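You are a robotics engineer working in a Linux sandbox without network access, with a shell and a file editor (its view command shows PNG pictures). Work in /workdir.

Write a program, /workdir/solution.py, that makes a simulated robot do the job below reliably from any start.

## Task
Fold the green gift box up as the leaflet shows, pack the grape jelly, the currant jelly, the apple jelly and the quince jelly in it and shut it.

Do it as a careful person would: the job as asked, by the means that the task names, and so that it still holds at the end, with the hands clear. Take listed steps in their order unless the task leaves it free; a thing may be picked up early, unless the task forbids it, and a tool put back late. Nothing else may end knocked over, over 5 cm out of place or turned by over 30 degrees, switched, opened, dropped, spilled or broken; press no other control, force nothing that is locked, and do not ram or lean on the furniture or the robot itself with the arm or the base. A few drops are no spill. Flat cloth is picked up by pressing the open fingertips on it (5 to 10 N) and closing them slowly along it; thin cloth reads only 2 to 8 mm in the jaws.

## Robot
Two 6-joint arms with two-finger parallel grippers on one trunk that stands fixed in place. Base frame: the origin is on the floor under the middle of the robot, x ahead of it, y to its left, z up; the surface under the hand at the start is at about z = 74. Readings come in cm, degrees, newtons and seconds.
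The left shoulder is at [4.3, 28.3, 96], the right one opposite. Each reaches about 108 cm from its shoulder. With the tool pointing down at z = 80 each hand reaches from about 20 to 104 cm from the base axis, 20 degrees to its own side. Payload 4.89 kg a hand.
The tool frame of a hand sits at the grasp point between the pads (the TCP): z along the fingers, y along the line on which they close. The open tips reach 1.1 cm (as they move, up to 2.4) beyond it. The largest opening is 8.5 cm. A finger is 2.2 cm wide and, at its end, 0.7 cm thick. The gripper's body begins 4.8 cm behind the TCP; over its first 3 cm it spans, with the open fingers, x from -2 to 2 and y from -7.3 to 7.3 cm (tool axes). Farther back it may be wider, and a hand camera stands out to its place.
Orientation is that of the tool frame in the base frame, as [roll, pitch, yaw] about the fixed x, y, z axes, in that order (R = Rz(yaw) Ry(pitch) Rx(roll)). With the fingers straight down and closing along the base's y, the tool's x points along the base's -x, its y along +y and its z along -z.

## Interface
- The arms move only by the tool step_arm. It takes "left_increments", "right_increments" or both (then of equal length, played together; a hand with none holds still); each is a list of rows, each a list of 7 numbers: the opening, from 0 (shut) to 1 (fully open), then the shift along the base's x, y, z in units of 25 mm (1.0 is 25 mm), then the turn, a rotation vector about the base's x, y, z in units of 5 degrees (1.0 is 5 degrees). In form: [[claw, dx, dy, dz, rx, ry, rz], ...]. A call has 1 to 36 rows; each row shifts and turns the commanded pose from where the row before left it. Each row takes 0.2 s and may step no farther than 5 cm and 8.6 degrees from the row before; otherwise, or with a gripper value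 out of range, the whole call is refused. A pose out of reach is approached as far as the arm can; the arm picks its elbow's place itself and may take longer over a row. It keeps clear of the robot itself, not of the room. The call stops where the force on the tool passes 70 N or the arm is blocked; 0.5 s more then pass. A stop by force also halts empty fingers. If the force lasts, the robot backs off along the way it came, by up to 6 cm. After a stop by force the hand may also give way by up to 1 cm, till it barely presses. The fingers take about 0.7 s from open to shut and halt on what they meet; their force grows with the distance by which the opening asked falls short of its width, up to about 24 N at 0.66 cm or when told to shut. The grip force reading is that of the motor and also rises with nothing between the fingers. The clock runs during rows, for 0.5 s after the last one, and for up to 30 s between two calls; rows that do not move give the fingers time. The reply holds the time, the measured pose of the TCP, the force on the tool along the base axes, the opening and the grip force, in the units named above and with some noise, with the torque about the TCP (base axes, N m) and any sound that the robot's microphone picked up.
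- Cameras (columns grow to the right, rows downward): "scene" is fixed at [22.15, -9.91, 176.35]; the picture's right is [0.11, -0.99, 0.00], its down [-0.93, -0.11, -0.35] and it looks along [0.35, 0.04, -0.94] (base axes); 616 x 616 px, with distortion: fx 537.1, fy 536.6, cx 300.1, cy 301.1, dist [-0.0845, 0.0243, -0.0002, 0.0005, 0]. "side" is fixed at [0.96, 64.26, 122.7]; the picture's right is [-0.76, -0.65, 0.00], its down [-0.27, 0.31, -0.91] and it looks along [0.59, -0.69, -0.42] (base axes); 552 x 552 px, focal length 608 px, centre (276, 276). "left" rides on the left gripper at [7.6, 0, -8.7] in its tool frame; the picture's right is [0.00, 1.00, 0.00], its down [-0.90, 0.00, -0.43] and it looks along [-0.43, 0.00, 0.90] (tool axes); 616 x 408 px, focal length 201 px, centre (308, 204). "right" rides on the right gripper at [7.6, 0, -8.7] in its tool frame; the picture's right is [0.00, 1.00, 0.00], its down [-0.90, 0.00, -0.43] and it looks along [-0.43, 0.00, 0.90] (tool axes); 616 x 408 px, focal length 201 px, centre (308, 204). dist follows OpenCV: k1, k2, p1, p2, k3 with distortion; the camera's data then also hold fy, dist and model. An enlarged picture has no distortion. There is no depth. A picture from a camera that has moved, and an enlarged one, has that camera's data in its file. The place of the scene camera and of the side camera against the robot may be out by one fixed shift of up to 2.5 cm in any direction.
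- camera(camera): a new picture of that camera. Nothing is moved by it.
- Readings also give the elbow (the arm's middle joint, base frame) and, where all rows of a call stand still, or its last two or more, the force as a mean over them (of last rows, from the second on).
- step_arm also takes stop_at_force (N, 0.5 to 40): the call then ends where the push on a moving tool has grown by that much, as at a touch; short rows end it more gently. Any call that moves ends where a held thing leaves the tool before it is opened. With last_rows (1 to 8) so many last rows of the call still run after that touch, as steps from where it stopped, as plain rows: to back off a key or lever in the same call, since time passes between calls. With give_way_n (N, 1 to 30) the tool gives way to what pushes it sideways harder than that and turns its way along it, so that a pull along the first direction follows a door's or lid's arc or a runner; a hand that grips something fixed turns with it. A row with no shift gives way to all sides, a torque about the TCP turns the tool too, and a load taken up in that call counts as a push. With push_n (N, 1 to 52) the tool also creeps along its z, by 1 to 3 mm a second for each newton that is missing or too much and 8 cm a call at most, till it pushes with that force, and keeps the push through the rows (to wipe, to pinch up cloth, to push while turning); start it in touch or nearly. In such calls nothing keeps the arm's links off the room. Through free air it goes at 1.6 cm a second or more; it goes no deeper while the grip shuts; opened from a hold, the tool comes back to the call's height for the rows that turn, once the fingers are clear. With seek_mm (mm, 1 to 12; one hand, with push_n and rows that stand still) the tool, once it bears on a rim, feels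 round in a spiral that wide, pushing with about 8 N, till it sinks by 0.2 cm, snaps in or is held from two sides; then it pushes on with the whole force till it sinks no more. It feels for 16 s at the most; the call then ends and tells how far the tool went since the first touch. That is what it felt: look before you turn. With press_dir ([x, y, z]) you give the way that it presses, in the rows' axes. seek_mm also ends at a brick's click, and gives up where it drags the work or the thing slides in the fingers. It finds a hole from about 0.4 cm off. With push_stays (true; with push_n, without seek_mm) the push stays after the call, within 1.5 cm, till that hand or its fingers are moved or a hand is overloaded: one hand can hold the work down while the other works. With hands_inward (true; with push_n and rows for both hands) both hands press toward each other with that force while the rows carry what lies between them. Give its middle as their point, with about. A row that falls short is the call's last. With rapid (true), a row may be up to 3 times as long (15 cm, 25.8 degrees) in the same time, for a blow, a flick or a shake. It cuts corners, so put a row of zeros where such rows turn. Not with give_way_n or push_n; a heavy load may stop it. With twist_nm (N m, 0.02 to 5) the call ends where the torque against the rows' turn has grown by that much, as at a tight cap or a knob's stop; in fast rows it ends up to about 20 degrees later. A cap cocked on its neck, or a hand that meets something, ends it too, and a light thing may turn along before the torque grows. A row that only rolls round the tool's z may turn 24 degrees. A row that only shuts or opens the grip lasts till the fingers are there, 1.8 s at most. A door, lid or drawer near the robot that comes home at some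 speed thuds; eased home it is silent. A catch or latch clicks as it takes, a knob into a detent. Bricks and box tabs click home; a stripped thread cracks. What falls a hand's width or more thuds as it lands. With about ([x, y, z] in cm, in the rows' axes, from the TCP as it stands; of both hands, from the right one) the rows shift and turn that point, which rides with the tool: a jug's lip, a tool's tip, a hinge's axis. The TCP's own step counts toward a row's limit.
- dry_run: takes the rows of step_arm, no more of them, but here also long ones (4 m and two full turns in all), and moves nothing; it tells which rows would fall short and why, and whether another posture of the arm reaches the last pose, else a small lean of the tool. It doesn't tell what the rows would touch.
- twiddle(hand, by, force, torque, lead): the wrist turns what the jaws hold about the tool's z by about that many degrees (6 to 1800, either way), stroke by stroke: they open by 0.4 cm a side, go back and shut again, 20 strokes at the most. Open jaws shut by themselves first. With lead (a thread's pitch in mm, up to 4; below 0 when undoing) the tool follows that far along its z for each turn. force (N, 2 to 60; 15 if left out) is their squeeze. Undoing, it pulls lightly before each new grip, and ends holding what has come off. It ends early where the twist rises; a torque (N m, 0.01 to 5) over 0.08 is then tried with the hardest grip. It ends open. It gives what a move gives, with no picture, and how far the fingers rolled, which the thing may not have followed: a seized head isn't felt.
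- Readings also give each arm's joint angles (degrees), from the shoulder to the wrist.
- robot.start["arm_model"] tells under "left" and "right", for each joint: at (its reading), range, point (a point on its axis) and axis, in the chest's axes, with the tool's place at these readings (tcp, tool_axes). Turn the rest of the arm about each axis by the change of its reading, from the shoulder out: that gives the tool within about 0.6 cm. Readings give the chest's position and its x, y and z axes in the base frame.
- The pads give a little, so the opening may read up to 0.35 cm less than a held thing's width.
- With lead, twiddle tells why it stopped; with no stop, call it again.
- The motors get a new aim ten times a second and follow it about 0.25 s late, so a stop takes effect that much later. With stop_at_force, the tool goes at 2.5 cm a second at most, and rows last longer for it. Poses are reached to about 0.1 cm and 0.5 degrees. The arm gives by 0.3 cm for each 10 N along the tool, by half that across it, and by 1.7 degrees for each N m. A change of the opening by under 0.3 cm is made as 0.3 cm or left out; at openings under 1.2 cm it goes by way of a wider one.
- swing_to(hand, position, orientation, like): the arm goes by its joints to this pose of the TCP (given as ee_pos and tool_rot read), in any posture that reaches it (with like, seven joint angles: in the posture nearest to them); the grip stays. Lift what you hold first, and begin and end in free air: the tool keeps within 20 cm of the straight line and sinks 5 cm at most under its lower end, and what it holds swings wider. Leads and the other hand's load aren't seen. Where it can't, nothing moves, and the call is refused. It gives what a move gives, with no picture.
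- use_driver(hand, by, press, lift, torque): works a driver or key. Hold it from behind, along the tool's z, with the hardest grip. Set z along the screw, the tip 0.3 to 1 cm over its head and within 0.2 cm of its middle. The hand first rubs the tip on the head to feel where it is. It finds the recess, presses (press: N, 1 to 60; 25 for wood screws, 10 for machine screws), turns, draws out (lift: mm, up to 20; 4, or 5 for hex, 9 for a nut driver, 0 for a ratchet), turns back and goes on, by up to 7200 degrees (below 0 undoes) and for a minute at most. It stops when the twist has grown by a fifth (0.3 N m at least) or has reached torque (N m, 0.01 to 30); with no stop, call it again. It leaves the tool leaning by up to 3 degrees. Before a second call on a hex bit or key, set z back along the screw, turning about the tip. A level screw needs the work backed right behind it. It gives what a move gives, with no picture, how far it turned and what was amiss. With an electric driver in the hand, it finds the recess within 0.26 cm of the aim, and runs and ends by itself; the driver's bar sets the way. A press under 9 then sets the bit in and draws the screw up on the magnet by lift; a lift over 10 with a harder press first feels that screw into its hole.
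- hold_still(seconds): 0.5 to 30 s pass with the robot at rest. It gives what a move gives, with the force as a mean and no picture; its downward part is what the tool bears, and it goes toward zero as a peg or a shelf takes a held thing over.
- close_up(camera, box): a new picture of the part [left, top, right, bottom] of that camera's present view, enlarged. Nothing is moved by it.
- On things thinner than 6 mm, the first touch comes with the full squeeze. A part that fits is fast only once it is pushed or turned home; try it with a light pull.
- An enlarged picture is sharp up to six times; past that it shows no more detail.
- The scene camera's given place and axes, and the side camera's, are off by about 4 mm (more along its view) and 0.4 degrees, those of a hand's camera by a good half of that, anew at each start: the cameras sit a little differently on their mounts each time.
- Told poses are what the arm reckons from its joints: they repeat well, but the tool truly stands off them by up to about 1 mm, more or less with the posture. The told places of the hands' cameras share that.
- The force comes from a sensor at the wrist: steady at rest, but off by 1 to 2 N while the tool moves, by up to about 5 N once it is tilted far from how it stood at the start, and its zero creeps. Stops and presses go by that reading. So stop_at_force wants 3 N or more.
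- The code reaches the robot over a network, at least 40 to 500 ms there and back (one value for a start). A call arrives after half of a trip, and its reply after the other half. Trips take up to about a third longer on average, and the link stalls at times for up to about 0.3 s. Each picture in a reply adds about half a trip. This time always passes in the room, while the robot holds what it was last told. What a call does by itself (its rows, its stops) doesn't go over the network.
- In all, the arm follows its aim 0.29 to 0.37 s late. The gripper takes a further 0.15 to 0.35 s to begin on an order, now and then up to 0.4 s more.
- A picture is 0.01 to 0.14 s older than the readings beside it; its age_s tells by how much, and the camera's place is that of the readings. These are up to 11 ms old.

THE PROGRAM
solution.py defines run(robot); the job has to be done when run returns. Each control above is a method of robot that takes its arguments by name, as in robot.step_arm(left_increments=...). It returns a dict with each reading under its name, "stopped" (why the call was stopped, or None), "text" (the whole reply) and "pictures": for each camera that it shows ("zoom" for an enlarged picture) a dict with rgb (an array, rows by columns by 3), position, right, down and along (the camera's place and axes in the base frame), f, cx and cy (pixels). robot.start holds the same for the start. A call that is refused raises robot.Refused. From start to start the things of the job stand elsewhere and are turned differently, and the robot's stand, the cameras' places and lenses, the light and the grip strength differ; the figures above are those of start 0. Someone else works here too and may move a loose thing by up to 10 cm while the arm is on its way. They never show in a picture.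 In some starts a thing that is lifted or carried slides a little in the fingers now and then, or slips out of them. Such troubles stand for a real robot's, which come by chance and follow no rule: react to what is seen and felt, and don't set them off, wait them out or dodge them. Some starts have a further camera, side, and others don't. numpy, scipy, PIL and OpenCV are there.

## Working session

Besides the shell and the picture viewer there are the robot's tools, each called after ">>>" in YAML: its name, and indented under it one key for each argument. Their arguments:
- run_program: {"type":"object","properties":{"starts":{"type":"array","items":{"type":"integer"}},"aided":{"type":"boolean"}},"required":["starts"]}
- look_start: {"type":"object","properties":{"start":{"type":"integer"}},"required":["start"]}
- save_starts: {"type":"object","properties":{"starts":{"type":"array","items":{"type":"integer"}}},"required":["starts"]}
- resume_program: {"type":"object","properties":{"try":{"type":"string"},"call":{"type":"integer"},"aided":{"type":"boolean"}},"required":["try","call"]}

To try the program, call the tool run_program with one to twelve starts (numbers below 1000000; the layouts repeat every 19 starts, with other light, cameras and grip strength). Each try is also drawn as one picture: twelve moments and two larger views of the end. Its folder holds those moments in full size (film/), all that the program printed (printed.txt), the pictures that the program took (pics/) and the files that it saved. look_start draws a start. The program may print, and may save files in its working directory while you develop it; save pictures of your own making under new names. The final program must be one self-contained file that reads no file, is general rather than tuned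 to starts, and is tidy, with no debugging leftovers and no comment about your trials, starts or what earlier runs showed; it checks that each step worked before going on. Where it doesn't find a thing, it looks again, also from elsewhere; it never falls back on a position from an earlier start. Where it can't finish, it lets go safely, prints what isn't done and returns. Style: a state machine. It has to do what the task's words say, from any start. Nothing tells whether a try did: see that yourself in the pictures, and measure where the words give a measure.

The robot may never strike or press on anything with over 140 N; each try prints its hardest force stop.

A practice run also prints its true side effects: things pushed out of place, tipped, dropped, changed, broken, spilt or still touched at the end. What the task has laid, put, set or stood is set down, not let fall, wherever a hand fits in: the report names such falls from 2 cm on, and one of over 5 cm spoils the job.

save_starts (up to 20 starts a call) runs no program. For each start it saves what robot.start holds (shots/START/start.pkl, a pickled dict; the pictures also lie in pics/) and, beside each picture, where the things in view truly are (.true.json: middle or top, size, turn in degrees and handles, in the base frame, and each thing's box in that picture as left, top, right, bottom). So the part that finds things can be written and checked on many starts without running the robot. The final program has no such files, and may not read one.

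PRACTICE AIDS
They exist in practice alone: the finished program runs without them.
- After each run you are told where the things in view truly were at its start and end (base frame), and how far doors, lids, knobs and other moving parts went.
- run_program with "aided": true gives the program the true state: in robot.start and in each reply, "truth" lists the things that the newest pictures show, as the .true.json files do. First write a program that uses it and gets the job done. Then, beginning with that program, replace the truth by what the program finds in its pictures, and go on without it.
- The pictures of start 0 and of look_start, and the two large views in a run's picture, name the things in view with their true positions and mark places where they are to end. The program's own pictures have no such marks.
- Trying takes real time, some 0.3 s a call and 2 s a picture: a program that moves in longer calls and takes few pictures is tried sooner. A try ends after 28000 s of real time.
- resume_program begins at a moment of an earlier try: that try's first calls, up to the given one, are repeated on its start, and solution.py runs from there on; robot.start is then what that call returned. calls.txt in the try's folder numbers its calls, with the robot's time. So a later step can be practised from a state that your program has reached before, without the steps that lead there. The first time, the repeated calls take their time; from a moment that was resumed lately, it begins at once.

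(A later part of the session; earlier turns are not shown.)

>>> run_program:
  starts: [39,40,41,43,45,47,49,51,52,53,54,61]
  aided: true

```text
start 39: the program ran to its end; ended at 801 s after 420 calls; force stops 0; side effects: none; picture: runs/040_start39/film.png
truly, at the start (base frame, cm): green gift box middle [81.8, -10.3, 74.1], turned 33.0 degrees; grape jelly middle [85.4, 23.2, 76.0], turned -107.0 degrees; green gift box inside top [81.7, -10.2, 74.3], turned 33.0 degrees; currant jelly middle [64.2, -42.5, 76.0], turned -22.0 degrees; apple jelly middle [70.6, 26.6, 76.0], turned -45.0 degrees; quince jelly middle [81.4, -37.8, 76.0], turned -63.0 degrees; green gift box lid flap middle [66.2, 13.4, 74.1], turned to 0.0 degrees (shut 90.0, open 0.0); green gift box left lid wing middle [62.5, 0.6, 74.1], turned to 0.0 degrees (shut 90.0, open 0.0); green gift box lid middle [71.1, 5.9, 74.1], turned to 0.0 degrees (shut 90.0, open 0.0); green gift box left back ear middle [67.0, -8.2, 74.1], turned to 0.0 degrees (shut 90.0, open 0.0); green gift box right lid wing middle [79.4, 11.8, 74.1], turned to 0.0 degrees (shut 90.0, open 0.0); green gift box back wall middle [76.3, -2.0, 74.1], turned to -0.0 degrees (shut 90.0, open 0.0); green gift box left side middle [72.4, -16.5, 74.1], turned to -0.0 degrees (shut 90.0, open 0.0); green gift box right back ear middle [85.7, 4.1, 74.1], turned to 0.0 degrees (shut 90.0, open 0.0); green gift box left front ear middle [78.0, -24.8, 74.1], turned to -0.0 degrees (shut 90.0, open 0.0)
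truly, at the end (base frame, cm): green gift box middle [72.7, -10.3, 74.1], turned -9.0 degrees; grape jelly middle [76.7, -7.3, 76.3], turned -25.0 degrees; green gift box inside top [72.7, -10.1, 74.3], turned -9.0 degrees; currant jelly middle [75.7, -12.8, 76.3], turned -121.0 degrees; apple jelly middle [70.0, -6.3, 76.3], turned 36.0 degrees; quince jelly middle [69.0, -11.6, 76.3], turned -161.0 degrees; yellow round brick middle [69.5, -55.7, 75.2], turned -86.0 degrees; green gift box wall top middle [71.6, -17.3, 79.3], turned to 87.0 degrees (shut 90.0, open 0.0); green gift box front wall middle [71.5, -17.6, 76.7], turned to 89.4 degrees (shut 90.0, open 0.0); black two-by-four brick middle [63.3, -57.2, 75.2], turned 93.0 degrees; green gift box inner wall middle [71.6, -16.9, 76.8], turned to 92.1 degrees (shut 90.0, open 0.0); green gift box right front ear middle [77.2, -18.1, 76.7], turned to 89.6 degrees (shut 90.0, open 0.0); red two-by-four building plate middle [76.3, -57.0, 74.5], turned -90.0 degrees; green gift box lid flap middle [71.7, -16.5, 77.1], turned to 87.1 degrees (shut 90.0, open 0.0); green gift box left front ear middle [65.9, -16.4, 76.7], turned to 89.6 degrees (shut 90.0, open 0.0); green gift box left back ear middle [68.0, -2.4, 76.7], turned to 89.5 degrees (shut 90.0, open 0.0)
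truly, parts that move: green gift box lid flap turns from 90 (shut) to 0 (open) degrees: 0 at the start, 0 to 104.2 on the way, 87.1 at the end; green gift box left lid wing turns from 90 (shut) to 0 (open) degrees: 0 at the start, 0 to 157.7 on the way, 93.4 at the end; green gift box lid turns from 90 (shut) to 0 (open) degrees: 0 at the start, -0.4 to 92.5 on the way, 92.5 at the end; green gift box left back ear turns from 90 (shut) to 0 (open) degrees: 0 at the start, -71.5 to 152 on the way, 89.5 at the end; green gift box right lid wing turns from 90 (shut) to 0 (open) degrees: 0 at the start, 0 to 158 on the way, 93.6 at the end; green gift box back wall turns from 90 (shut) to 0 (open) degrees: -0 at the start, -0.1 to 90.5 on the way, 87.5 at the end; green gift box left side turns from 90 (shut) to 0 (open) degrees: -0 at the start, -0 to 158.7 on the way, 90 at the end; green gift box right back ear turns from 90 (shut) to 0 (open) degrees: 0 at the start, -66.9 to 152.3 on the way, 89.5 at the end
The box is folded, packed and shut.

start 40: the program ran to its end; ended at 824 s after 426 calls; force stops 0; side effects: none; picture: runs/040_start40/film.png
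truly, at the start (base frame, cm): green gift box middle [78.5, 3.1, 74.1], turned 167.0 degrees; grape jelly middle [78.2, 28.8, 76.0], turned -29.0 degrees; green gift box inside top [78.5, 2.9, 74.3], turned 167.0 degrees; currant jelly middle [76.4, -33.8, 76.0], turned 1.0 degrees; apple jelly middle [64.5, 26.9, 76.0], turned -126.0 degrees; quince jelly middle [86.2, -31.6, 76.0], turned -103.0 degrees; green gift box right lid wing middle [64.2, -13.9, 74.1], turned to 0.0 degrees (shut 90.0, open 0.0); green gift box lid flap middle [72.2, -24.6, 74.1], turned to 0.0 degrees (shut 90.0, open 0.0); green gift box right front ear middle [69.9, 15.3, 74.1], turned to -0.0 degrees (shut 90.0, open 0.0); green gift box inner wall middle [82.0, 18.4, 74.1], turned to -0.0 degrees (shut 90.0, open 0.0); green gift box lid middle [74.2, -15.9, 74.1], turned to 0.0 degrees (shut 90.0, open 0.0); green gift box wall top middle [81.4, 15.6, 74.1], turned to -0.0 degrees (shut 90.0, open 0.0); green gift box right back ear middle [65.4, -4.1, 74.1], turned to 0.0 degrees (shut 90.0, open 0.0); green gift box front wall middle [80.8, 12.8, 74.1], turned to -0.0 degrees (shut 90.0, open 0.0); green gift box back wall middle [76.3, -6.7, 74.1], turned to -0.0 degrees (shut 90.0, open 0.0); black two-by-four brick middle [63.3, -52.2, 75.2], turned 93.0 degrees
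truly, at the end (base frame, cm): green gift box middle [79.9, 2.0, 74.1], turned 162.0 degrees; grape jelly middle [83.8, 2.7, 76.3], turned 43.0 degrees; green gift box inside top [79.9, 1.8, 74.3], turned 162.0 degrees; currant jelly middle [82.2, -2.4, 76.3], turned -103.0 degrees; apple jelly middle [77.4, 4.7, 76.3], turned 127.0 degrees; quince jelly middle [75.8, -0.3, 76.3], turned 149.0 degrees; green gift box right front ear middle [76.7, 10.5, 76.7], turned to 89.6 degrees (shut 90.0, open 0.0); green gift box back wall middle [77.6, -5.2, 76.7], turned to 87.6 degrees (shut 90.0, open 0.0); green gift box wall top middle [82.1, 8.7, 79.3], turned to 87.9 degrees (shut 90.0, open 0.0); green gift box right back ear middle [72.2, -3.0, 76.7], turned to 89.5 degrees (shut 90.0, open 0.0); green gift box left back ear middle [83.2, -6.5, 76.7], turned to 89.5 degrees (shut 90.0, open 0.0); green gift box front wall middle [82.2, 9.1, 76.7], turned to 89.4 degrees (shut 90.0, open 0.0); green gift box inner wall middle [82.0, 8.4, 76.8], turned to 91.3 degrees (shut 90.0, open 0.0); green gift box lid flap middle [81.8, 8.0, 77.0], turned to 86.5 degrees (shut 90.0, open 0.0); green gift box right side middle [71.7, 4.6, 76.7], turned to 90.0 degrees (shut 90.0, open 0.0); green gift box right lid wing middle [72.1, 4.1, 77.2], turned to 93.4 degrees (shut 90.0, open 0.0)
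truly, parts that move: green gift box right lid wing turns from 90 (shut) to 0 (open) degrees: 0 at the start, 0 to 157.6 on the way, 93.4 at the end; green gift box lid flap turns from 90 (shut) to 0 (open) degrees: 0 at the start, 0 to 106.2 on the way, 86.5 at the end; green gift box right front ear turns from 90 (shut) to 0 (open) degrees: -0 at the start, -73.9 to 147.3 on the way, 89.6 at the end; green gift box inner wall turns from 90 (shut) to 0 (open) degrees: -0 at the start, -0 to 108.6 on the way, 91.3 at the end; green gift box lid turns from 90 (shut) to 0 (open) degrees: 0 at the start, -0.5 to 93.2 on the way, 93.2 at the end; green gift box wall top turns from 90 (shut) to 0 (open) degrees: -0 at the start, -0 to 98.2 on the way, 87.9 at the end; green gift box right back ear turns from 90 (shut) to 0 (open) degrees: 0 at the start, -73.9 to 151.1 on the way, 89.5 at the end; green gift box front wall turns from 90 (shut) to 0 (open) degrees: -0 at the start, -0 to 90.5 on the way, 89.4 at the end
The box is folded, packed and shut.

start 41: the program ran to its end; ended at 717 s after 354 calls; force stops 0; side effects: none; picture: runs/040_start41/film.png
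truly, at the start (base frame, cm): green gift box middle [74.0, 2.8, 74.1], turned 161.0 degrees; grape jelly middle [62.5, 32.4, 76.0], turned 108.0 degrees; green gift box inside top [73.9, 2.6, 74.3], turned 161.0 degrees; currant jelly middle [60.5, -33.2, 76.0], turned 119.0 degrees; apple jelly middle [79.5, 31.0, 76.0], turned 160.0 degrees; quince jelly middle [77.5, -28.0, 76.0], turned -57.0 degrees; green gift box right lid wing middle [58.1, -12.7, 74.1], turned to 0.0 degrees (shut 90.0, open 0.0); green gift box lid flap middle [64.9, -24.2, 74.1], turned to 0.0 degrees (shut 90.0, open 0.0); green gift box right front ear middle [66.6, 15.8, 74.1], turned to -0.0 degrees (shut 90.0, open 0.0); green gift box inner wall middle [79.0, 17.7, 74.1], turned to -0.0 degrees (shut 90.0, open 0.0); green gift box wall top middle [78.1, 15.0, 74.1], turned to -0.0 degrees (shut 90.0, open 0.0); green gift box lid middle [67.8, -15.6, 74.1], turned to 0.0 degrees (shut 90.0, open 0.0); green gift box front wall middle [77.2, 12.2, 74.1], turned to -0.0 degrees (shut 90.0, open 0.0); green gift box right back ear middle [60.2, -3.1, 74.1], turned to 0.0 degrees (shut 90.0, open 0.0); green gift box right side middle [63.4, 6.4, 74.1], turned to -0.0 degrees (shut 90.0, open 0.0); green gift box back wall middle [70.8, -6.7, 74.1], turned to -0.0 degrees (shut 90.0, open 0.0)
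truly, at the end (base frame, cm): green gift box middle [62.4, 7.1, 74.1], turned -174.0 degrees; grape jelly middle [65.5, 9.5, 76.3], turned -155.0 degrees; green gift box inside top [62.4, 6.9, 74.3], turned -174.0 degrees; currant jelly middle [66.0, 4.0, 76.3], turned -145.0 degrees; apple jelly middle [58.9, 8.7, 76.3], turned 77.0 degrees; quince jelly middle [59.4, 3.2, 76.3], turned -140.0 degrees; green gift box wall top middle [61.6, 14.2, 79.3], turned to 87.7 degrees (shut 90.0, open 0.0); green gift box back wall middle [63.2, -0.4, 76.7], turned to 87.6 degrees (shut 90.0, open 0.0); green gift box right back ear middle [57.4, -0.6, 76.7], turned to 89.5 degrees (shut 90.0, open 0.0); green gift box front wall middle [61.5, 14.5, 76.7], turned to 89.4 degrees (shut 90.0, open 0.0); green gift box left front ear middle [67.3, 14.8, 76.7], turned to 89.6 degrees (shut 90.0, open 0.0); green gift box inner wall middle [61.6, 13.8, 76.8], turned to 91.5 degrees (shut 90.0, open 0.0); green gift box lid flap middle [61.7, 13.3, 77.1], turned to 87.0 degrees (shut 90.0, open 0.0); green gift box left back ear middle [68.9, 0.7, 76.7], turned to 89.5 degrees (shut 90.0, open 0.0); green gift box right front ear middle [55.9, 13.5, 76.7], turned to 89.6 degrees (shut 90.0, open 0.0); green gift box lid middle [62.4, 6.4, 79.2], turned to 92.7 degrees (shut 90.0, open 0.0)
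truly, parts that move: green gift box right lid wing turns from 90 (shut) to 0 (open) degrees: 0 at the start, 0 to 157.9 on the way, 93.5 at the end; green gift box lid flap turns from 90 (shut) to 0 (open) degrees: 0 at the start, 0 to 104.2 on the way, 87 at the end; green gift box right front ear turns from 90 (shut) to 0 (open) degrees: -0 at the start, -71.4 to 151.3 on the way, 89.6 at the end; green gift box inner wall turns from 90 (shut) to 0 (open) degrees: -0 at the start, -0 to 108.8 on the way, 91.5 at the end; green gift box wall top turns from 90 (shut) to 0 (open) degrees: -0 at the start, -0 to 98.1 on the way, 87.7 at the end; green gift box lid turns from 90 (shut) to 0 (open) degrees: 0 at the start, -0.3 to 92.7 on the way, 92.7 at the end; green gift box front wall turns from 90 (shut) to 0 (open) degrees: -0 at the start, -0 to 90.5 on the way, 89.4 at the end; green gift box right back ear turns from 90 (shut) to 0 (open) degrees: 0 at the start, -71.3 to 153.9 on the way, 89.5 at the end
The box is folded, packed and shut.

start 43: the program ran to its end; ended at 714 s after 351 calls; force stops 0; side effects: none; picture: runs/040_start43/film.png
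truly, at the start (base frame, cm): green gift box middle [66.6, 6.7, 74.1], turned 168.0 degrees; grape jelly middle [78.2, 27.2, 76.0], turned 128.0 degrees; green gift box inside top [66.5, 6.6, 74.3], turned 168.0 degrees; currant jelly middle [76.3, -39.0, 76.0], turned 91.0 degrees; apple jelly middle [53.6, 32.4, 76.0], turned 117.0 degrees; quince jelly middle [80.5, -25.4, 76.0], turned -111.0 degrees; green gift box lid flap middle [60.7, -21.1, 74.1], turned to 0.0 degrees (shut 90.0, open 0.0); green gift box right lid wing middle [52.6, -10.5, 74.1], turned to 0.0 degrees (shut 90.0, open 0.0); green gift box lid middle [62.6, -12.3, 74.1], turned to 0.0 degrees (shut 90.0, open 0.0); green gift box right back ear middle [53.6, -0.7, 74.1], turned to 0.0 degrees (shut 90.0, open 0.0); green gift box back wall middle [64.5, -3.0, 74.1], turned to -0.0 degrees (shut 90.0, open 0.0); green gift box left lid wing middle [72.4, -14.7, 74.1], turned to 0.0 degrees (shut 90.0, open 0.0); green gift box inner wall middle [69.8, 22.1, 74.1], turned to -0.0 degrees (shut 90.0, open 0.0); green gift box right front ear middle [57.7, 18.8, 74.1], turned to -0.0 degrees (shut 90.0, open 0.0); green gift box wall top middle [69.2, 19.3, 74.1], turned to -0.0 degrees (shut 90.0, open 0.0); green gift box front wall middle [68.6, 16.5, 74.1], turned to -0.0 degrees (shut 90.0, open 0.0)
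truly, at the end (base frame, cm): green gift box middle [63.8, 4.1, 74.1], turned -180.0 degrees; grape jelly middle [67.2, 6.1, 76.3], turned -141.0 degrees; green gift box inside top [63.8, 3.9, 74.3], turned -180.0 degrees; currant jelly middle [67.3, 0.4, 76.3], turned -178.0 degrees; apple jelly middle [60.6, 6.0, 76.3], turned 28.0 degrees; quince jelly middle [60.4, 0.4, 76.3], turned 160.0 degrees; green gift box wall top middle [63.8, 11.2, 79.3], turned to 89.0 degrees (shut 90.0, open 0.0); green gift box back wall middle [63.9, -3.4, 76.7], turned to 87.6 degrees (shut 90.0, open 0.0); green gift box front wall middle [63.8, 11.5, 76.7], turned to 89.4 degrees (shut 90.0, open 0.0); green gift box inner wall middle [63.8, 10.8, 76.7], turned to 90.2 degrees (shut 90.0, open 0.0); green gift box right back ear middle [58.1, -3.1, 76.7], turned to 89.5 degrees (shut 90.0, open 0.0); green gift box left back ear middle [69.7, -3.0, 76.7], turned to 89.5 degrees (shut 90.0, open 0.0); green gift box left front ear middle [69.5, 11.2, 76.7], turned to 89.6 degrees (shut 90.0, open 0.0); green gift box lid flap middle [63.8, 10.3, 76.8], turned to 86.1 degrees (shut 90.0, open 0.0); green gift box right front ear middle [58.0, 11.1, 76.7], turned to 89.6 degrees (shut 90.0, open 0.0); green gift box lid middle [63.8, 3.4, 79.1], turned to 93.6 degrees (shut 90.0, open 0.0)
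truly, parts that move: green gift box lid flap turns from 90 (shut) to 0 (open) degrees: 0 at the start, 0 to 107.1 on the way, 86.1 at the end; green gift box right lid wing turns from 90 (shut) to 0 (open) degrees: 0 at the start, 0 to 158.6 on the way, 93.9 at the end; green gift box lid turns from 90 (shut) to 0 (open) degrees: 0 at the start, -0.3 to 93.6 on the way, 93.6 at the end; green gift box right back ear turns from 90 (shut) to 0 (open) degrees: 0 at the start, -73.5 to 152.3 on the way, 89.5 at the end; green gift box back wall turns from 90 (shut) to 0 (open) degrees: -0 at the start, -1.3 to 90.5 on the way, 87.6 at the end; green gift box left lid wing turns from 90 (shut) to 0 (open) degrees: 0 at the start, 0 to 160.3 on the way, 94.9 at the end; green gift box inner wall turns from 90 (shut) to 0 (open) degrees: -0 at the start, -0 to 109 on the way, 90.2 at the end; green gift box right front ear turns from 90 (shut) to 0 (open) degrees: -0 at the start, -73.5 to 148.2 on the way, 89.6 at the end
The box is folded, packed and shut.

start 45: the program ran to its end; ended at 759 s after 355 calls; force stops 0; side effects: none; picture: runs/040_start45/film.png
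truly, at the start (base frame, cm): green gift box middle [80.3, -7.1, 74.1], turned 178.0 degrees; grape jelly middle [76.3, 20.8, 76.0], turned 51.0 degrees; green gift box inside top [80.3, -7.3, 74.3], turned 178.0 degrees; currant jelly middle [97.8, -37.5, 76.0], turned 59.0 degrees; apple jelly middle [76.8, 27.9, 76.0], turned 178.0 degrees; quince jelly middle [70.6, -43.0, 76.0], turned 42.0 degrees; yellow round brick middle [69.5, -55.7, 75.2], turned -86.0 degrees; black two-by-four brick middle [63.3, -57.2, 75.2], turned 93.0 degrees; green gift box inner wall middle [80.8, 8.6, 74.1], turned to -0.0 degrees (shut 90.0, open 0.0); green gift box right front ear middle [69.4, 3.2, 74.1], turned to -0.0 degrees (shut 90.0, open 0.0); green gift box lid flap middle [79.5, -35.5, 74.1], turned to 0.0 degrees (shut 90.0, open 0.0); green gift box wall top middle [80.7, 5.7, 74.1], turned to -0.0 degrees (shut 90.0, open 0.0); red two-by-four building plate middle [76.3, -57.0, 74.5], turned -90.0 degrees; black round brick middle [69.5, -62.1, 75.2], turned 87.0 degrees; green gift box right lid wing middle [69.6, -26.6, 74.1], turned to 0.0 degrees (shut 90.0, open 0.0); green gift box front wall middle [80.6, 2.8, 74.1], turned to -0.0 degrees (shut 90.0, open 0.0)
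truly, at the end (base frame, cm): green gift box middle [71.0, -4.8, 74.1], turned -161.0 degrees; grape jelly middle [73.5, -1.9, 76.3], turned 115.0 degrees; green gift box inside top [71.0, -5.0, 74.3], turned -161.0 degrees; currant jelly middle [75.4, -7.2, 76.3], turned -27.0 degrees; apple jelly middle [67.2, -4.1, 76.3], turned 107.0 degrees; quince jelly middle [68.9, -9.3, 76.3], turned -30.0 degrees; green gift box wall top middle [68.7, 1.9, 79.3], turned to 86.3 degrees (shut 90.0, open 0.0); green gift box right back ear middle [67.8, -13.4, 76.7], turned to 89.5 degrees (shut 90.0, open 0.0); green gift box left front ear middle [74.1, 3.7, 76.7], turned to 89.6 degrees (shut 90.0, open 0.0); green gift box back wall middle [73.4, -12.0, 76.7], turned to 87.6 degrees (shut 90.0, open 0.0); green gift box front wall middle [68.6, 2.2, 76.7], turned to 89.4 degrees (shut 90.0, open 0.0); green gift box inner wall middle [68.8, 1.5, 76.8], turned to 92.8 degrees (shut 90.0, open 0.0); green gift box lid flap middle [69.0, 1.1, 77.0], turned to 86.9 degrees (shut 90.0, open 0.0); yellow round brick middle [69.5, -55.7, 75.2], turned -86.0 degrees; green gift box right front ear middle [63.3, 0.1, 76.7], turned to 89.6 degrees (shut 90.0, open 0.0); green gift box left back ear middle [78.7, -9.7, 76.7], turned to 89.5 degrees (shut 90.0, open 0.0)
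truly, parts that move: green gift box inner wall turns from 90 (shut) to 0 (open) degrees: -0 at the start, -0 to 109 on the way, 92.8 at the end; green gift box right front ear turns from 90 (shut) to 0 (open) degrees: -0 at the start, -69.6 to 149 on the way, 89.6 at the end; green gift box lid flap turns from 90 (shut) to 0 (open) degrees: 0 at the start, 0 to 106.4 on the way, 86.9 at the end; green gift box wall top turns from 90 (shut) to 0 (open) degrees: -0 at the start, -0 to 98.2 on the way, 86.3 at the end; green gift box right lid wing turns from 90 (shut) to 0 (open) degrees: 0 at the start, 0 to 158.2 on the way, 93.8 at the end; green gift box front wall turns from 90 (shut) to 0 (open) degrees: -0 at the start, -0 to 90.5 on the way, 89.4 at the end; green gift box right back ear turns from 90 (shut) to 0 (open) degrees: 0 at the start, -69.6 to 150.7 on the way, 89.5 at the end; green gift box right side turns from 90 (shut) to 0 (open) degrees: -0 at the start, -0 to 158.1 on the way, 90 at the end
The box is folded, packed and shut.

start 47: the program ran to its end; ended at 896 s after 387 calls; force stops 0; side effects: none; picture: runs/040_start47/film.png
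truly, at the start (base frame, cm): green gift box middle [74.7, -4.5, 74.1], turned -177.0 degrees; grape jelly middle [65.4, 17.2, 76.0], turned 47.0 degrees; green gift box inside top [74.7, -4.7, 74.3], turned -177.0 degrees; currant jelly middle [86.7, -45.0, 76.0], turned -155.0 degrees; apple jelly middle [78.8, 20.2, 76.0], turned 85.0 degrees; quince jelly middle [82.5, -37.7, 76.0], turned 5.0 degrees; green gift box right front ear middle [63.1, 5.0, 74.1], turned to -0.0 degrees (shut 90.0, open 0.0); green gift box inner wall middle [74.0, 11.2, 74.1], turned to -0.0 degrees (shut 90.0, open 0.0); green gift box wall top middle [74.2, 8.4, 74.1], turned to -0.0 degrees (shut 90.0, open 0.0); green gift box front wall middle [74.3, 5.5, 74.1], turned to -0.0 degrees (shut 90.0, open 0.0); green gift box right lid wing middle [65.5, -24.7, 74.1], turned to 0.0 degrees (shut 90.0, open 0.0); green gift box right side middle [63.5, -5.0, 74.1], turned to -0.0 degrees (shut 90.0, open 0.0); green gift box lid flap middle [76.0, -32.9, 74.1], turned to 0.0 degrees (shut 90.0, open 0.0); green gift box lid middle [75.6, -23.9, 74.1], turned to 0.0 degrees (shut 90.0, open 0.0); yellow round brick middle [64.6, -60.6, 75.2], turned -86.0 degrees; green gift box left front ear middle [85.5, 6.0, 74.1], turned to -0.0 degrees (shut 90.0, open 0.0)
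truly, at the end (base frame, cm): green gift box middle [69.1, -3.3, 74.1], turned -179.0 degrees; grape jelly middle [72.6, -1.1, 76.3], turned 138.0 degrees; green gift box inside top [69.1, -3.5, 74.3], turned -179.0 degrees; currant jelly middle [72.6, -6.8, 76.3], turned -64.0 degrees; apple jelly middle [65.8, -1.5, 76.3], turned -8.0 degrees; quince jelly middle [65.8, -6.9, 76.3], turned -103.0 degrees; green gift box wall top middle [69.1, 3.8, 79.3], turned to 87.3 degrees (shut 90.0, open 0.0); green gift box back wall middle [69.2, -10.8, 76.7], turned to 87.6 degrees (shut 90.0, open 0.0); green gift box front wall middle [69.1, 4.2, 76.7], turned to 89.4 degrees (shut 90.0, open 0.0); green gift box inner wall middle [69.1, 3.4, 76.8], turned to 91.8 degrees (shut 90.0, open 0.0); green gift box lid flap middle [69.1, 3.0, 77.0], turned to 86.8 degrees (shut 90.0, open 0.0); green gift box right back ear middle [63.4, -10.4, 76.7], turned to 89.5 degrees (shut 90.0, open 0.0); green gift box left front ear middle [74.8, 3.9, 76.7], turned to 89.6 degrees (shut 90.0, open 0.0); green gift box left back ear middle [75.0, -10.3, 76.7], turned to 89.5 degrees (shut 90.0, open 0.0); green gift box right front ear middle [63.4, 3.8, 76.7], turned to 89.6 degrees (shut 90.0, open 0.0); green gift box lid middle [69.2, -4.0, 79.2], turned to 92.9 degrees (shut 90.0, open 0.0)
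truly, parts that move: green gift box right front ear turns from 90 (shut) to 0 (open) degrees: -0 at the start, -70 to 149 on the way, 89.6 at the end; green gift box inner wall turns from 90 (shut) to 0 (open) degrees: -0 at the start, -0 to 108.7 on the way, 91.8 at the end; green gift box wall top turns from 90 (shut) to 0 (open) degrees: -0 at the start, -0 to 98.1 on the way, 87.3 at the end; green gift box front wall turns from 90 (shut) to 0 (open) degrees: -0 at the start, -0 to 90.5 on the way, 89.4 at the end; green gift box right lid wing turns from 90 (shut) to 0 (open) degrees: 0 at the start, 0 to 157.8 on the way, 93.6 at the end; green gift box right side turns from 90 (shut) to 0 (open) degrees: -0 at the start, -0 to 158.2 on the way, 90 at the end; green gift box lid flap turns from 90 (shut) to 0 (open) degrees: 0 at the start, 0 to 104 on the way, 86.8 at the end; green gift box lid turns from 90 (shut) to 0 (open) degrees: 0 at the start, -0.3 to 92.9 on the way, 92.9 at the end
pack the quince jelly: the move was stopped: stopped in row 6 (right hand): the held thing left the tool; the commanded pose is now the measured one
The box is folded, packed and shut.

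start 49: the program ran to its end; ended at 672 s after 333 calls; force stops 0; side effects: none; picture: runs/040_start49/film.png
truly, at the start (base frame, cm): green gift box middle [69.6, 3.4, 74.1], turned -156.0 degrees; grape jelly middle [84.3, 20.6, 76.0], turned -94.0 degrees; green gift box inside top [69.7, 3.2, 74.3], turned -156.0 degrees; currant jelly middle [67.0, -33.1, 76.0], turned 123.0 degrees; apple jelly middle [87.1, 29.7, 76.0], turned 98.0 degrees; quince jelly middle [87.2, -39.0, 76.0], turned 101.0 degrees; green gift box inner wall middle [63.1, 17.7, 74.1], turned to -0.0 degrees (shut 90.0, open 0.0); green gift box wall top middle [64.3, 15.1, 74.1], turned to -0.0 degrees (shut 90.0, open 0.0); green gift box front wall middle [65.5, 12.5, 74.1], turned to -0.0 degrees (shut 90.0, open 0.0); green gift box right lid wing middle [68.6, -18.8, 74.1], turned to 0.0 degrees (shut 90.0, open 0.0); green gift box right front ear middle [55.3, 7.9, 74.1], turned to -0.0 degrees (shut 90.0, open 0.0); green gift box left front ear middle [75.7, 17.1, 74.1], turned to -0.0 degrees (shut 90.0, open 0.0); black two-by-four brick middle [58.3, -52.1, 75.2], turned 93.0 degrees; yellow round brick middle [64.6, -50.6, 75.2], turned -86.0 degrees; green gift box right back ear middle [63.5, -10.3, 74.1], turned to 0.0 degrees (shut 90.0, open 0.0); green gift box right side middle [59.4, -1.3, 74.1], turned to -0.0 degrees (shut 90.0, open 0.0)
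truly, at the end (base frame, cm): green gift box middle [69.5, 2.4, 74.1], turned -172.0 degrees; grape jelly middle [72.6, 5.0, 76.3], turned 5.0 degrees; green gift box inside top [69.5, 2.2, 74.3], turned -172.0 degrees; currant jelly middle [73.6, -0.6, 76.3], turned -138.0 degrees; apple jelly middle [65.7, 3.7, 76.3], turned 17.0 degrees; quince jelly middle [66.7, -1.5, 76.3], turned 20.0 degrees; green gift box wall top middle [68.5, 9.4, 79.3], turned to 88.3 degrees (shut 90.0, open 0.0); green gift box back wall middle [70.6, -5.1, 76.7], turned to 87.6 degrees (shut 90.0, open 0.0); green gift box front wall middle [68.4, 9.7, 76.7], turned to 89.4 degrees (shut 90.0, open 0.0); green gift box left front ear middle [74.1, 10.2, 76.7], turned to 89.6 degrees (shut 90.0, open 0.0); green gift box right back ear middle [64.8, -5.5, 76.7], turned to 89.5 degrees (shut 90.0, open 0.0); green gift box inner wall middle [68.5, 9.0, 76.8], turned to 90.9 degrees (shut 90.0, open 0.0); green gift box lid flap middle [68.6, 8.6, 76.8], turned to 86.1 degrees (shut 90.0, open 0.0); green gift box right front ear middle [62.8, 8.6, 76.7], turned to 89.6 degrees (shut 90.0, open 0.0); green gift box left back ear middle [76.3, -3.8, 76.7], turned to 89.5 degrees (shut 90.0, open 0.0); green gift box lid middle [69.6, 1.7, 79.1], turned to 93.6 degrees (shut 90.0, open 0.0)
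truly, parts that move: green gift box inner wall turns from 90 (shut) to 0 (open) degrees: -0 at the start, -0 to 108.6 on the way, 90.9 at the end; green gift box wall top turns from 90 (shut) to 0 (open) degrees: -0 at the start, -0 to 98.2 on the way, 88.3 at the end; green gift box front wall turns from 90 (shut) to 0 (open) degrees: -0 at the start, -0 to 90.5 on the way, 89.4 at the end; green gift box right lid wing turns from 90 (shut) to 0 (open) degrees: 0 at the start, 0 to 159.5 on the way, 94.5 at the end; green gift box right front ear turns from 90 (shut) to 0 (open) degrees: -0 at the start, -72.8 to 148.4 on the way, 89.6 at the end; green gift box left front ear turns from 90 (shut) to 0 (open) degrees: -0 at the start, -68.1 to 153.6 on the way, 89.6 at the end; green gift box right back ear turns from 90 (shut) to 0 (open) degrees: 0 at the start, -72.8 to 148.5 on the way, 89.5 at the end; green gift box right side turns from 90 (shut) to 0 (open) degrees: -0 at the start, -0 to 159.1 on the way, 90 at the end
The box is folded, packed and shut.

start 51: the program ran to its end; ended at 759 s after 365 calls; force stops 0; side effects: none; picture: runs/040_start51/film.png
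truly, at the start (base frame, cm): green gift box middle [73.9, 6.4, 74.1], turned 164.0 degrees; grape jelly middle [78.6, 40.6, 76.0], turned 93.0 degrees; green gift box inside top [73.8, 6.2, 74.3], turned 164.0 degrees; currant jelly middle [94.4, -14.8, 76.0], turned -67.0 degrees; apple jelly middle [84.5, 39.7, 76.0], turned 88.0 degrees; quince jelly middle [84.7, -21.5, 76.0], turned 123.0 degrees; green gift box right lid wing middle [58.7, -9.9, 74.1], turned to 0.0 degrees (shut 90.0, open 0.0); green gift box right front ear middle [65.8, 19.1, 74.1], turned to -0.0 degrees (shut 90.0, open 0.0); green gift box lid flap middle [66.1, -21.0, 74.1], turned to 0.0 degrees (shut 90.0, open 0.0); green gift box lid middle [68.6, -12.3, 74.1], turned to 0.0 degrees (shut 90.0, open 0.0); green gift box right back ear middle [60.4, -0.1, 74.1], turned to 0.0 degrees (shut 90.0, open 0.0); green gift box right side middle [63.1, 9.4, 74.1], turned to -0.0 degrees (shut 90.0, open 0.0); green gift box inner wall middle [78.1, 21.5, 74.1], turned to -0.0 degrees (shut 90.0, open 0.0); green gift box back wall middle [71.2, -3.2, 74.1], turned to -0.0 degrees (shut 90.0, open 0.0); green gift box wall top middle [77.4, 18.8, 74.1], turned to -0.0 degrees (shut 90.0, open 0.0); green gift box front wall middle [76.6, 16.0, 74.1], turned to -0.0 degrees (shut 90.0, open 0.0)
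truly, at the end (base frame, cm): green gift box middle [73.5, 10.6, 74.1], turned -177.0 degrees; grape jelly middle [76.8, 12.9, 76.3], turned -173.0 degrees; green gift box inside top [73.5, 10.4, 74.3], turned -177.0 degrees; currant jelly middle [77.0, 7.3, 76.3], turned -169.0 degrees; apple jelly middle [69.9, 12.4, 76.3], turned 2.0 degrees; quince jelly middle [70.2, 6.9, 76.3], turned 37.0 degrees; green gift box wall top middle [73.1, 17.7, 79.3], turned to 88.7 degrees (shut 90.0, open 0.0); green gift box front wall middle [73.1, 18.0, 76.7], turned to 89.4 degrees (shut 90.0, open 0.0); green gift box right front ear middle [67.4, 17.4, 76.7], turned to 89.6 degrees (shut 90.0, open 0.0); green gift box inner wall middle [73.2, 17.3, 76.8], turned to 90.5 degrees (shut 90.0, open 0.0); green gift box lid flap middle [73.2, 16.9, 76.9], turned to 86.2 degrees (shut 90.0, open 0.0); yellow round brick middle [69.5, -40.7, 75.2], turned -86.0 degrees; green gift box left front ear middle [78.9, 18.0, 76.7], turned to 89.6 degrees (shut 90.0, open 0.0); green gift box right back ear middle [68.0, 3.3, 76.7], turned to 89.5 degrees (shut 90.0, open 0.0); green gift box back wall middle [73.8, 3.1, 76.7], turned to 87.6 degrees (shut 90.0, open 0.0); black two-by-four brick middle [63.3, -42.2, 75.2], turned 93.0 degrees
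truly, parts that move: green gift box right lid wing turns from 90 (shut) to 0 (open) degrees: 0 at the start, 0 to 159.9 on the way, 94.7 at the end; green gift box right front ear turns from 90 (shut) to 0 (open) degrees: -0 at the start, -71.7 to 148.8 on the way, 89.6 at the end; green gift box lid flap turns from 90 (shut) to 0 (open) degrees: 0 at the start, 0 to 107.1 on the way, 86.2 at the end; green gift box lid turns from 90 (shut) to 0 (open) degrees: 0 at the start, -0.4 to 93.5 on the way, 93.5 at the end; green gift box right back ear turns from 90 (shut) to 0 (open) degrees: 0 at the start, -71.6 to 152.3 on the way, 89.5 at the end; green gift box right side turns from 90 (shut) to 0 (open) degrees: -0 at the start, -0 to 158.8 on the way, 90.1 at the end; green gift box inner wall turns from 90 (shut) to 0 (open) degrees: -0 at the start, -0 to 108.7 on the way, 90.5 at the end; green gift box back wall turns from 90 (shut) to 0 (open) degrees: -0 at the start, -0 to 90.5 on the way, 87.6 at the end
The box is folded, packed and shut.

start 52: the program ran to its end; ended at 744 s after 361 calls; force stops 0; side effects: none; picture: runs/040_start52/film.png
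truly, at the start (base frame, cm): green gift box middle [67.3, 1.4, 74.1], turned -150.0 degrees; grape jelly middle [53.6, 31.1, 76.0], turned 54.0 degrees; green gift box inside top [67.4, 1.2, 74.3], turned -150.0 degrees; currant jelly middle [57.2, -17.7, 76.0], turned -27.0 degrees; apple jelly middle [71.0, 36.5, 76.0], turned 157.0 degrees; quince jelly middle [73.8, -28.7, 76.0], turned -175.0 degrees; red two-by-four building plate middle [66.3, -41.9, 74.5], turned -90.0 degrees; green gift box right lid wing middle [68.4, -20.8, 74.1], turned to 0.0 degrees (shut 90.0, open 0.0); yellow round brick middle [59.6, -40.6, 75.2], turned -86.0 degrees; green gift box lid flap middle [81.5, -23.2, 74.1], turned to 0.0 degrees (shut 90.0, open 0.0); black round brick middle [59.5, -47.1, 75.2], turned 87.0 degrees; green gift box left front ear middle [72.0, 15.6, 74.1], turned to -0.0 degrees (shut 90.0, open 0.0); green gift box lid middle [77.0, -15.4, 74.1], turned to 0.0 degrees (shut 90.0, open 0.0); black two-by-four brick middle [53.3, -42.1, 75.2], turned 93.0 degrees; red two-by-three building plate middle [66.5, -51.2, 74.5], turned -87.0 degrees; green gift box right back ear middle [62.5, -12.8, 74.1], turned to 0.0 degrees (shut 90.0, open 0.0)
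truly, at the end (base frame, cm): green gift box middle [70.3, 9.2, 74.1], turned -176.0 degrees; grape jelly middle [73.5, 11.5, 76.3], turned 150.0 degrees; green gift box inside top [70.3, 9.0, 74.3], turned -176.0 degrees; currant jelly middle [74.1, 6.1, 76.3], turned 67.0 degrees; apple jelly middle [66.7, 10.9, 76.3], turned 72.0 degrees; quince jelly middle [67.2, 5.4, 76.3], turned 99.0 degrees; green gift box wall top middle [69.7, 16.3, 79.3], turned to 88.5 degrees (shut 90.0, open 0.0); green gift box front wall middle [69.7, 16.6, 76.7], turned to 89.4 degrees (shut 90.0, open 0.0); green gift box left front ear middle [75.4, 16.7, 76.7], turned to 89.6 degrees (shut 90.0, open 0.0); green gift box inner wall middle [69.8, 15.9, 76.8], turned to 90.7 degrees (shut 90.0, open 0.0); green gift box lid flap middle [69.8, 15.4, 77.0], turned to 86.8 degrees (shut 90.0, open 0.0); green gift box back wall middle [70.9, 1.7, 76.7], turned to 87.6 degrees (shut 90.0, open 0.0); green gift box right front ear middle [64.0, 15.8, 76.7], turned to 89.6 degrees (shut 90.0, open 0.0); green gift box right back ear middle [65.1, 1.6, 76.7], turned to 89.5 degrees (shut 90.0, open 0.0); green gift box left back ear middle [76.6, 2.6, 76.7], turned to 89.5 degrees (shut 90.0, open 0.0); red two-by-four building plate middle [66.3, -41.9, 74.5], turned -90.0 degrees
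truly, parts that move: green gift box right lid wing turns from 90 (shut) to 0 (open) degrees: 0 at the start, 0 to 157.6 on the way, 93.4 at the end; green gift box lid flap turns from 90 (shut) to 0 (open) degrees: 0 at the start, 0 to 105.9 on the way, 86.8 at the end; green gift box left front ear turns from 90 (shut) to 0 (open) degrees: -0 at the start, -70 to 151.3 on the way, 89.6 at the end; green gift box lid turns from 90 (shut) to 0 (open) degrees: 0 at the start, -0.6 to 92.9 on the way, 92.9 at the end; green gift box right back ear turns from 90 (shut) to 0 (open) degrees: 0 at the start, -72.8 to 150.7 on the way, 89.5 at the end; green gift box inner wall turns from 90 (shut) to 0 (open) degrees: -0 at the start, -0 to 109 on the way, 90.7 at the end; green gift box wall top turns from 90 (shut) to 0 (open) degrees: -0 at the start, -0 to 98 on the way, 88.5 at the end; green gift box front wall turns from 90 (shut) to 0 (open) degrees: -0 at the start, -0 to 90.5 on the way, 89.4 at the end
The box is folded, packed and shut.

start 53: the program ran to its end; ended at 785 s after 333 calls; force stops 0; side effects: none; picture: runs/040_start53/film.png
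truly, at the start (base frame, cm): green gift box middle [65.8, -13.9, 74.1], turned 24.0 degrees; grape jelly middle [57.7, 28.6, 76.0], turned -150.0 degrees; green gift box inside top [65.7, -13.7, 74.3], turned 24.0 degrees; currant jelly middle [76.3, -45.3, 76.0], turned -115.0 degrees; apple jelly middle [72.3, 27.8, 76.0], turned -179.0 degrees; quince jelly middle [67.6, -37.8, 76.0], turned -158.0 degrees; green gift box lid flap middle [54.3, 12.2, 74.1], turned to 0.0 degrees (shut 90.0, open 0.0); green gift box lid middle [58.0, 3.9, 74.1], turned to 0.0 degrees (shut 90.0, open 0.0); green gift box right lid wing middle [67.1, 8.3, 74.1], turned to 0.0 degrees (shut 90.0, open 0.0); green gift box left lid wing middle [48.5, 0.2, 74.1], turned to 0.0 degrees (shut 90.0, open 0.0); green gift box left front ear middle [59.5, -27.5, 74.1], turned to -0.0 degrees (shut 90.0, open 0.0); yellow round brick middle [59.6, -55.6, 75.2], turned -86.0 degrees; green gift box back wall middle [61.7, -4.7, 74.1], turned to -0.0 degrees (shut 90.0, open 0.0); black two-by-four brick middle [53.3, -57.1, 75.2], turned 93.0 degrees; green gift box inner wall middle [72.1, -28.2, 74.1], turned to -0.0 degrees (shut 90.0, open 0.0); green gift box left side middle [55.5, -18.4, 74.1], turned to -0.0 degrees (shut 90.0, open 0.0)
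truly, at the end (base frame, cm): green gift box middle [66.9, -9.5, 74.1], turned 1.0 degrees; grape jelly middle [70.1, -5.8, 76.3], turned 122.0 degrees; green gift box inside top [66.9, -9.3, 74.3], turned 1.0 degrees; currant jelly middle [70.2, -11.5, 76.3], turned 142.0 degrees; apple jelly middle [63.5, -6.1, 76.3], turned -88.0 degrees; quince jelly middle [63.8, -11.4, 76.3], turned -67.0 degrees; green gift box wall top middle [67.1, -16.6, 79.3], turned to 87.1 degrees (shut 90.0, open 0.0); green gift box front wall middle [67.1, -16.9, 76.7], turned to 89.4 degrees (shut 90.0, open 0.0); yellow round brick middle [59.6, -55.6, 75.2], turned -86.0 degrees; green gift box inner wall middle [67.1, -16.2, 76.8], turned to 92.1 degrees (shut 90.0, open 0.0); green gift box left front ear middle [61.4, -16.7, 76.7], turned to 89.6 degrees (shut 90.0, open 0.0); green gift box lid flap middle [67.0, -15.7, 76.9], turned to 86.2 degrees (shut 90.0, open 0.0); red two-by-four building plate middle [66.3, -56.9, 74.5], turned -90.0 degrees; green gift box right front ear middle [72.8, -16.4, 76.7], turned to 89.6 degrees (shut 90.0, open 0.0); green gift box back wall middle [66.7, -1.9, 76.7], turned to 87.6 degrees (shut 90.0, open 0.0); green gift box right back ear middle [72.5, -2.2, 76.7], turned to 89.5 degrees (shut 90.0, open 0.0)
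truly, parts that move: green gift box lid flap turns from 90 (shut) to 0 (open) degrees: 0 at the start, 0 to 106.8 on the way, 86.2 at the end; green gift box lid turns from 90 (shut) to 0 (open) degrees: 0 at the start, -0.3 to 93.6 on the way, 93.6 at the end; green gift box right lid wing turns from 90 (shut) to 0 (open) degrees: 0 at the start, 0 to 161.3 on the way, 95.7 at the end; green gift box left lid wing turns from 90 (shut) to 0 (open) degrees: 0 at the start, 0 to 159.4 on the way, 94.6 at the end; green gift box left front ear turns from 90 (shut) to 0 (open) degrees: -0 at the start, -73.4 to 148.4 on the way, 89.6 at the end; green gift box back wall turns from 90 (shut) to 0 (open) degrees: -0 at the start, -0 to 90.5 on the way, 87.6 at the end; green gift box inner wall turns from 90 (shut) to 0 (open) degrees: -0 at the start, -0 to 109 on the way, 92.1 at the end; green gift box left side turns from 90 (shut) to 0 (open) degrees: -0 at the start, -0 to 159.3 on the way, 90 at the end
The box is folded, packed and shut.

start 54: the program ran to its end; ended at 786 s after 347 calls; force stops 0; side effects: none; picture: runs/040_start54/film.png
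truly, at the start (base frame, cm): green gift box middle [69.9, 5.2, 74.1], turned -149.0 degrees; grape jelly middle [62.6, 25.8, 76.0], turned -147.0 degrees; green gift box inside top [70.0, 5.0, 74.3], turned -149.0 degrees; currant jelly middle [69.0, -34.5, 76.0], turned 5.0 degrees; apple jelly middle [72.2, 31.1, 76.0], turned 30.0 degrees; quince jelly middle [92.0, -27.2, 76.0], turned -84.0 degrees; green gift box right back ear middle [65.3, -9.1, 74.1], turned to 0.0 degrees (shut 90.0, open 0.0); green gift box right lid wing middle [71.3, -17.0, 74.1], turned to 0.0 degrees (shut 90.0, open 0.0); green gift box right side middle [60.2, -0.6, 74.1], turned to -0.0 degrees (shut 90.0, open 0.0); green gift box inner wall middle [61.8, 18.7, 74.1], turned to -0.0 degrees (shut 90.0, open 0.0); green gift box wall top middle [63.3, 16.2, 74.1], turned to -0.0 degrees (shut 90.0, open 0.0); green gift box right front ear middle [55.1, 8.0, 74.1], turned to -0.0 degrees (shut 90.0, open 0.0); green gift box front wall middle [64.8, 13.8, 74.1], turned to -0.0 degrees (shut 90.0, open 0.0); green gift box back wall middle [75.0, -3.4, 74.1], turned to -0.0 degrees (shut 90.0, open 0.0); green gift box lid middle [79.8, -11.5, 74.1], turned to 0.0 degrees (shut 90.0, open 0.0); green gift box left front ear middle [74.4, 19.5, 74.1], turned to -0.0 degrees (shut 90.0, open 0.0)
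truly, at the end (base frame, cm): green gift box middle [69.9, 3.2, 74.1], turned -159.0 degrees; grape jelly middle [72.3, 6.4, 76.3], turned -35.0 degrees; green gift box inside top [69.9, 3.0, 74.3], turned -159.0 degrees; currant jelly middle [74.4, 1.2, 76.3], turned 117.0 degrees; apple jelly middle [66.1, 3.6, 76.3], turned -36.0 degrees; quince jelly middle [68.2, -1.4, 76.3], turned 29.0 degrees; green gift box wall top middle [67.3, 9.8, 79.3], turned to 86.7 degrees (shut 90.0, open 0.0); green gift box left front ear middle [72.7, 11.8, 76.7], turned to 89.6 degrees (shut 90.0, open 0.0); green gift box right back ear middle [67.0, -5.5, 76.7], turned to 89.5 degrees (shut 90.0, open 0.0); green gift box front wall middle [67.2, 10.1, 76.7], turned to 89.4 degrees (shut 90.0, open 0.0); green gift box back wall middle [72.6, -3.9, 76.7], turned to 87.6 degrees (shut 90.0, open 0.0); green gift box inner wall middle [67.5, 9.4, 76.8], turned to 92.5 degrees (shut 90.0, open 0.0); green gift box lid flap middle [67.6, 9.0, 76.9], turned to 86.5 degrees (shut 90.0, open 0.0); green gift box right front ear middle [62.0, 7.7, 76.7], turned to 89.6 degrees (shut 90.0, open 0.0); green gift box left back ear middle [77.8, -1.4, 76.7], turned to 89.5 degrees (shut 90.0, open 0.0); green gift box right lid wing middle [62.5, -0.1, 77.2], turned to 92.9 degrees (shut 90.0, open 0.0)
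truly, parts that move: green gift box right back ear turns from 90 (shut) to 0 (open) degrees: 0 at the start, -74.1 to 150.2 on the way, 89.5 at the end; green gift box right lid wing turns from 90 (shut) to 0 (open) degrees: 0 at the start, 0 to 156.7 on the way, 92.9 at the end; green gift box right side turns from 90 (shut) to 0 (open) degrees: -0 at the start, -0 to 159.5 on the way, 90 at the end; green gift box inner wall turns from 90 (shut) to 0 (open) degrees: -0 at the start, -0 to 108.5 on the way, 92.5 at the end; green gift box wall top turns from 90 (shut) to 0 (open) degrees: -0 at the start, -0 to 98.1 on the way, 86.7 at the end; green gift box right front ear turns from 90 (shut) to 0 (open) degrees: -0 at the start, -74.1 to 151.3 on the way, 89.6 at the end; green gift box front wall turns from 90 (shut) to 0 (open) degrees: -0 at the start, -0 to 90.5 on the way, 89.4 at the end; green gift box back wall turns from 90 (shut) to 0 (open) degrees: -0 at the start, -0 to 90.5 on the way, 87.6 at the end
The box is folded, packed and shut.

start 61: the program ran to its end; ended at 746 s after 371 calls; force stops 0; side effects: none; picture: runs/040_start61/film.png
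truly, at the start (base frame, cm): green gift box middle [69.5, -13.5, 74.1], turned -11.0 degrees; grape jelly middle [61.7, 16.9, 76.0], turned 111.0 degrees; green gift box inside top [69.5, -13.3, 74.3], turned -11.0 degrees; currant jelly middle [76.5, -46.6, 76.0], turned -105.0 degrees; apple jelly middle [79.6, 21.8, 76.0], turned -89.0 degrees; quince jelly middle [84.6, -35.2, 76.0], turned 51.0 degrees; green gift box left lid wing middle [63.2, 7.8, 74.1], turned to 0.0 degrees (shut 90.0, open 0.0); black two-by-four brick middle [58.3, -57.2, 75.2], turned 93.0 degrees; green gift box inner wall middle [66.5, -28.9, 74.1], turned to -0.0 degrees (shut 90.0, open 0.0); green gift box left front ear middle [56.6, -21.2, 74.1], turned to -0.0 degrees (shut 90.0, open 0.0); yellow round brick middle [64.5, -55.7, 75.2], turned -86.0 degrees; green gift box left back ear middle [60.4, -1.7, 74.1], turned to 0.0 degrees (shut 90.0, open 0.0); green gift box wall top middle [67.1, -26.1, 74.1], turned to -0.0 degrees (shut 90.0, open 0.0); green gift box front wall middle [67.6, -23.3, 74.1], turned to -0.0 degrees (shut 90.0, open 0.0); green gift box lid middle [73.1, 5.6, 74.1], turned to 0.0 degrees (shut 90.0, open 0.0); black round brick middle [64.5, -62.1, 75.2], turned 87.0 degrees
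truly, at the end (base frame, cm): green gift box middle [68.9, -16.8, 74.1], turned -1.0 degrees; grape jelly middle [72.2, -13.0, 76.3], turned -160.0 degrees; green gift box inside top [68.9, -16.7, 74.3], turned -1.0 degrees; currant jelly middle [72.3, -18.9, 76.3], turned 164.0 degrees; apple jelly middle [65.5, -13.0, 76.3], turned 1.0 degrees; quince jelly middle [65.5, -18.6, 76.3], turned 140.0 degrees; yellow round brick middle [64.5, -55.7, 75.2], turned -86.0 degrees; red two-by-four building plate middle [71.3, -57.0, 74.5], turned -90.0 degrees; black two-by-four brick middle [58.3, -57.2, 75.2], turned 93.0 degrees; green gift box wall top middle [68.8, -23.9, 79.3], turned to 86.4 degrees (shut 90.0, open 0.0); black round brick middle [64.5, -62.1, 75.2], turned 87.0 degrees; green gift box front wall middle [68.8, -24.3, 76.7], turned to 89.4 degrees (shut 90.0, open 0.0); green gift box inner wall middle [68.8, -23.6, 76.8], turned to 92.8 degrees (shut 90.0, open 0.0); green gift box right front ear middle [74.5, -24.0, 76.7], turned to 89.6 degrees (shut 90.0, open 0.0); green gift box lid flap middle [68.8, -23.1, 76.8], turned to 86.1 degrees (shut 90.0, open 0.0); green gift box left front ear middle [63.1, -23.8, 76.7], turned to 89.6 degrees (shut 90.0, open 0.0)
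truly, parts that move: green gift box left lid wing turns from 90 (shut) to 0 (open) degrees: 0 at the start, 0 to 158 on the way, 93.5 at the end; green gift box inner wall turns from 90 (shut) to 0 (open) degrees: -0 at the start, -0 to 109.3 on the way, 92.8 at the end; green gift box left front ear turns from 90 (shut) to 0 (open) degrees: -0 at the start, -71.6 to 151.2 on the way, 89.6 at the end; green gift box left back ear turns from 90 (shut) to 0 (open) degrees: 0 at the start, -71.6 to 150.1 on the way, 89.5 at the end; green gift box wall top turns from 90 (shut) to 0 (open) degrees: -0 at the start, -0 to 98.2 on the way, 86.4 at the end; green gift box front wall turns from 90 (shut) to 0 (open) degrees: -0 at the start, -0 to 90.5 on the way, 89.4 at the end; green gift box lid turns from 90 (shut) to 0 (open) degrees: 0 at the start, -0.5 to 93.6 on the way, 93.6 at the end; green gift box left side turns from 90 (shut) to 0 (open) degrees: -0 at the start, -0 to 158.7 on the way, 90 at the end
The box is folded, packed and shut.
```

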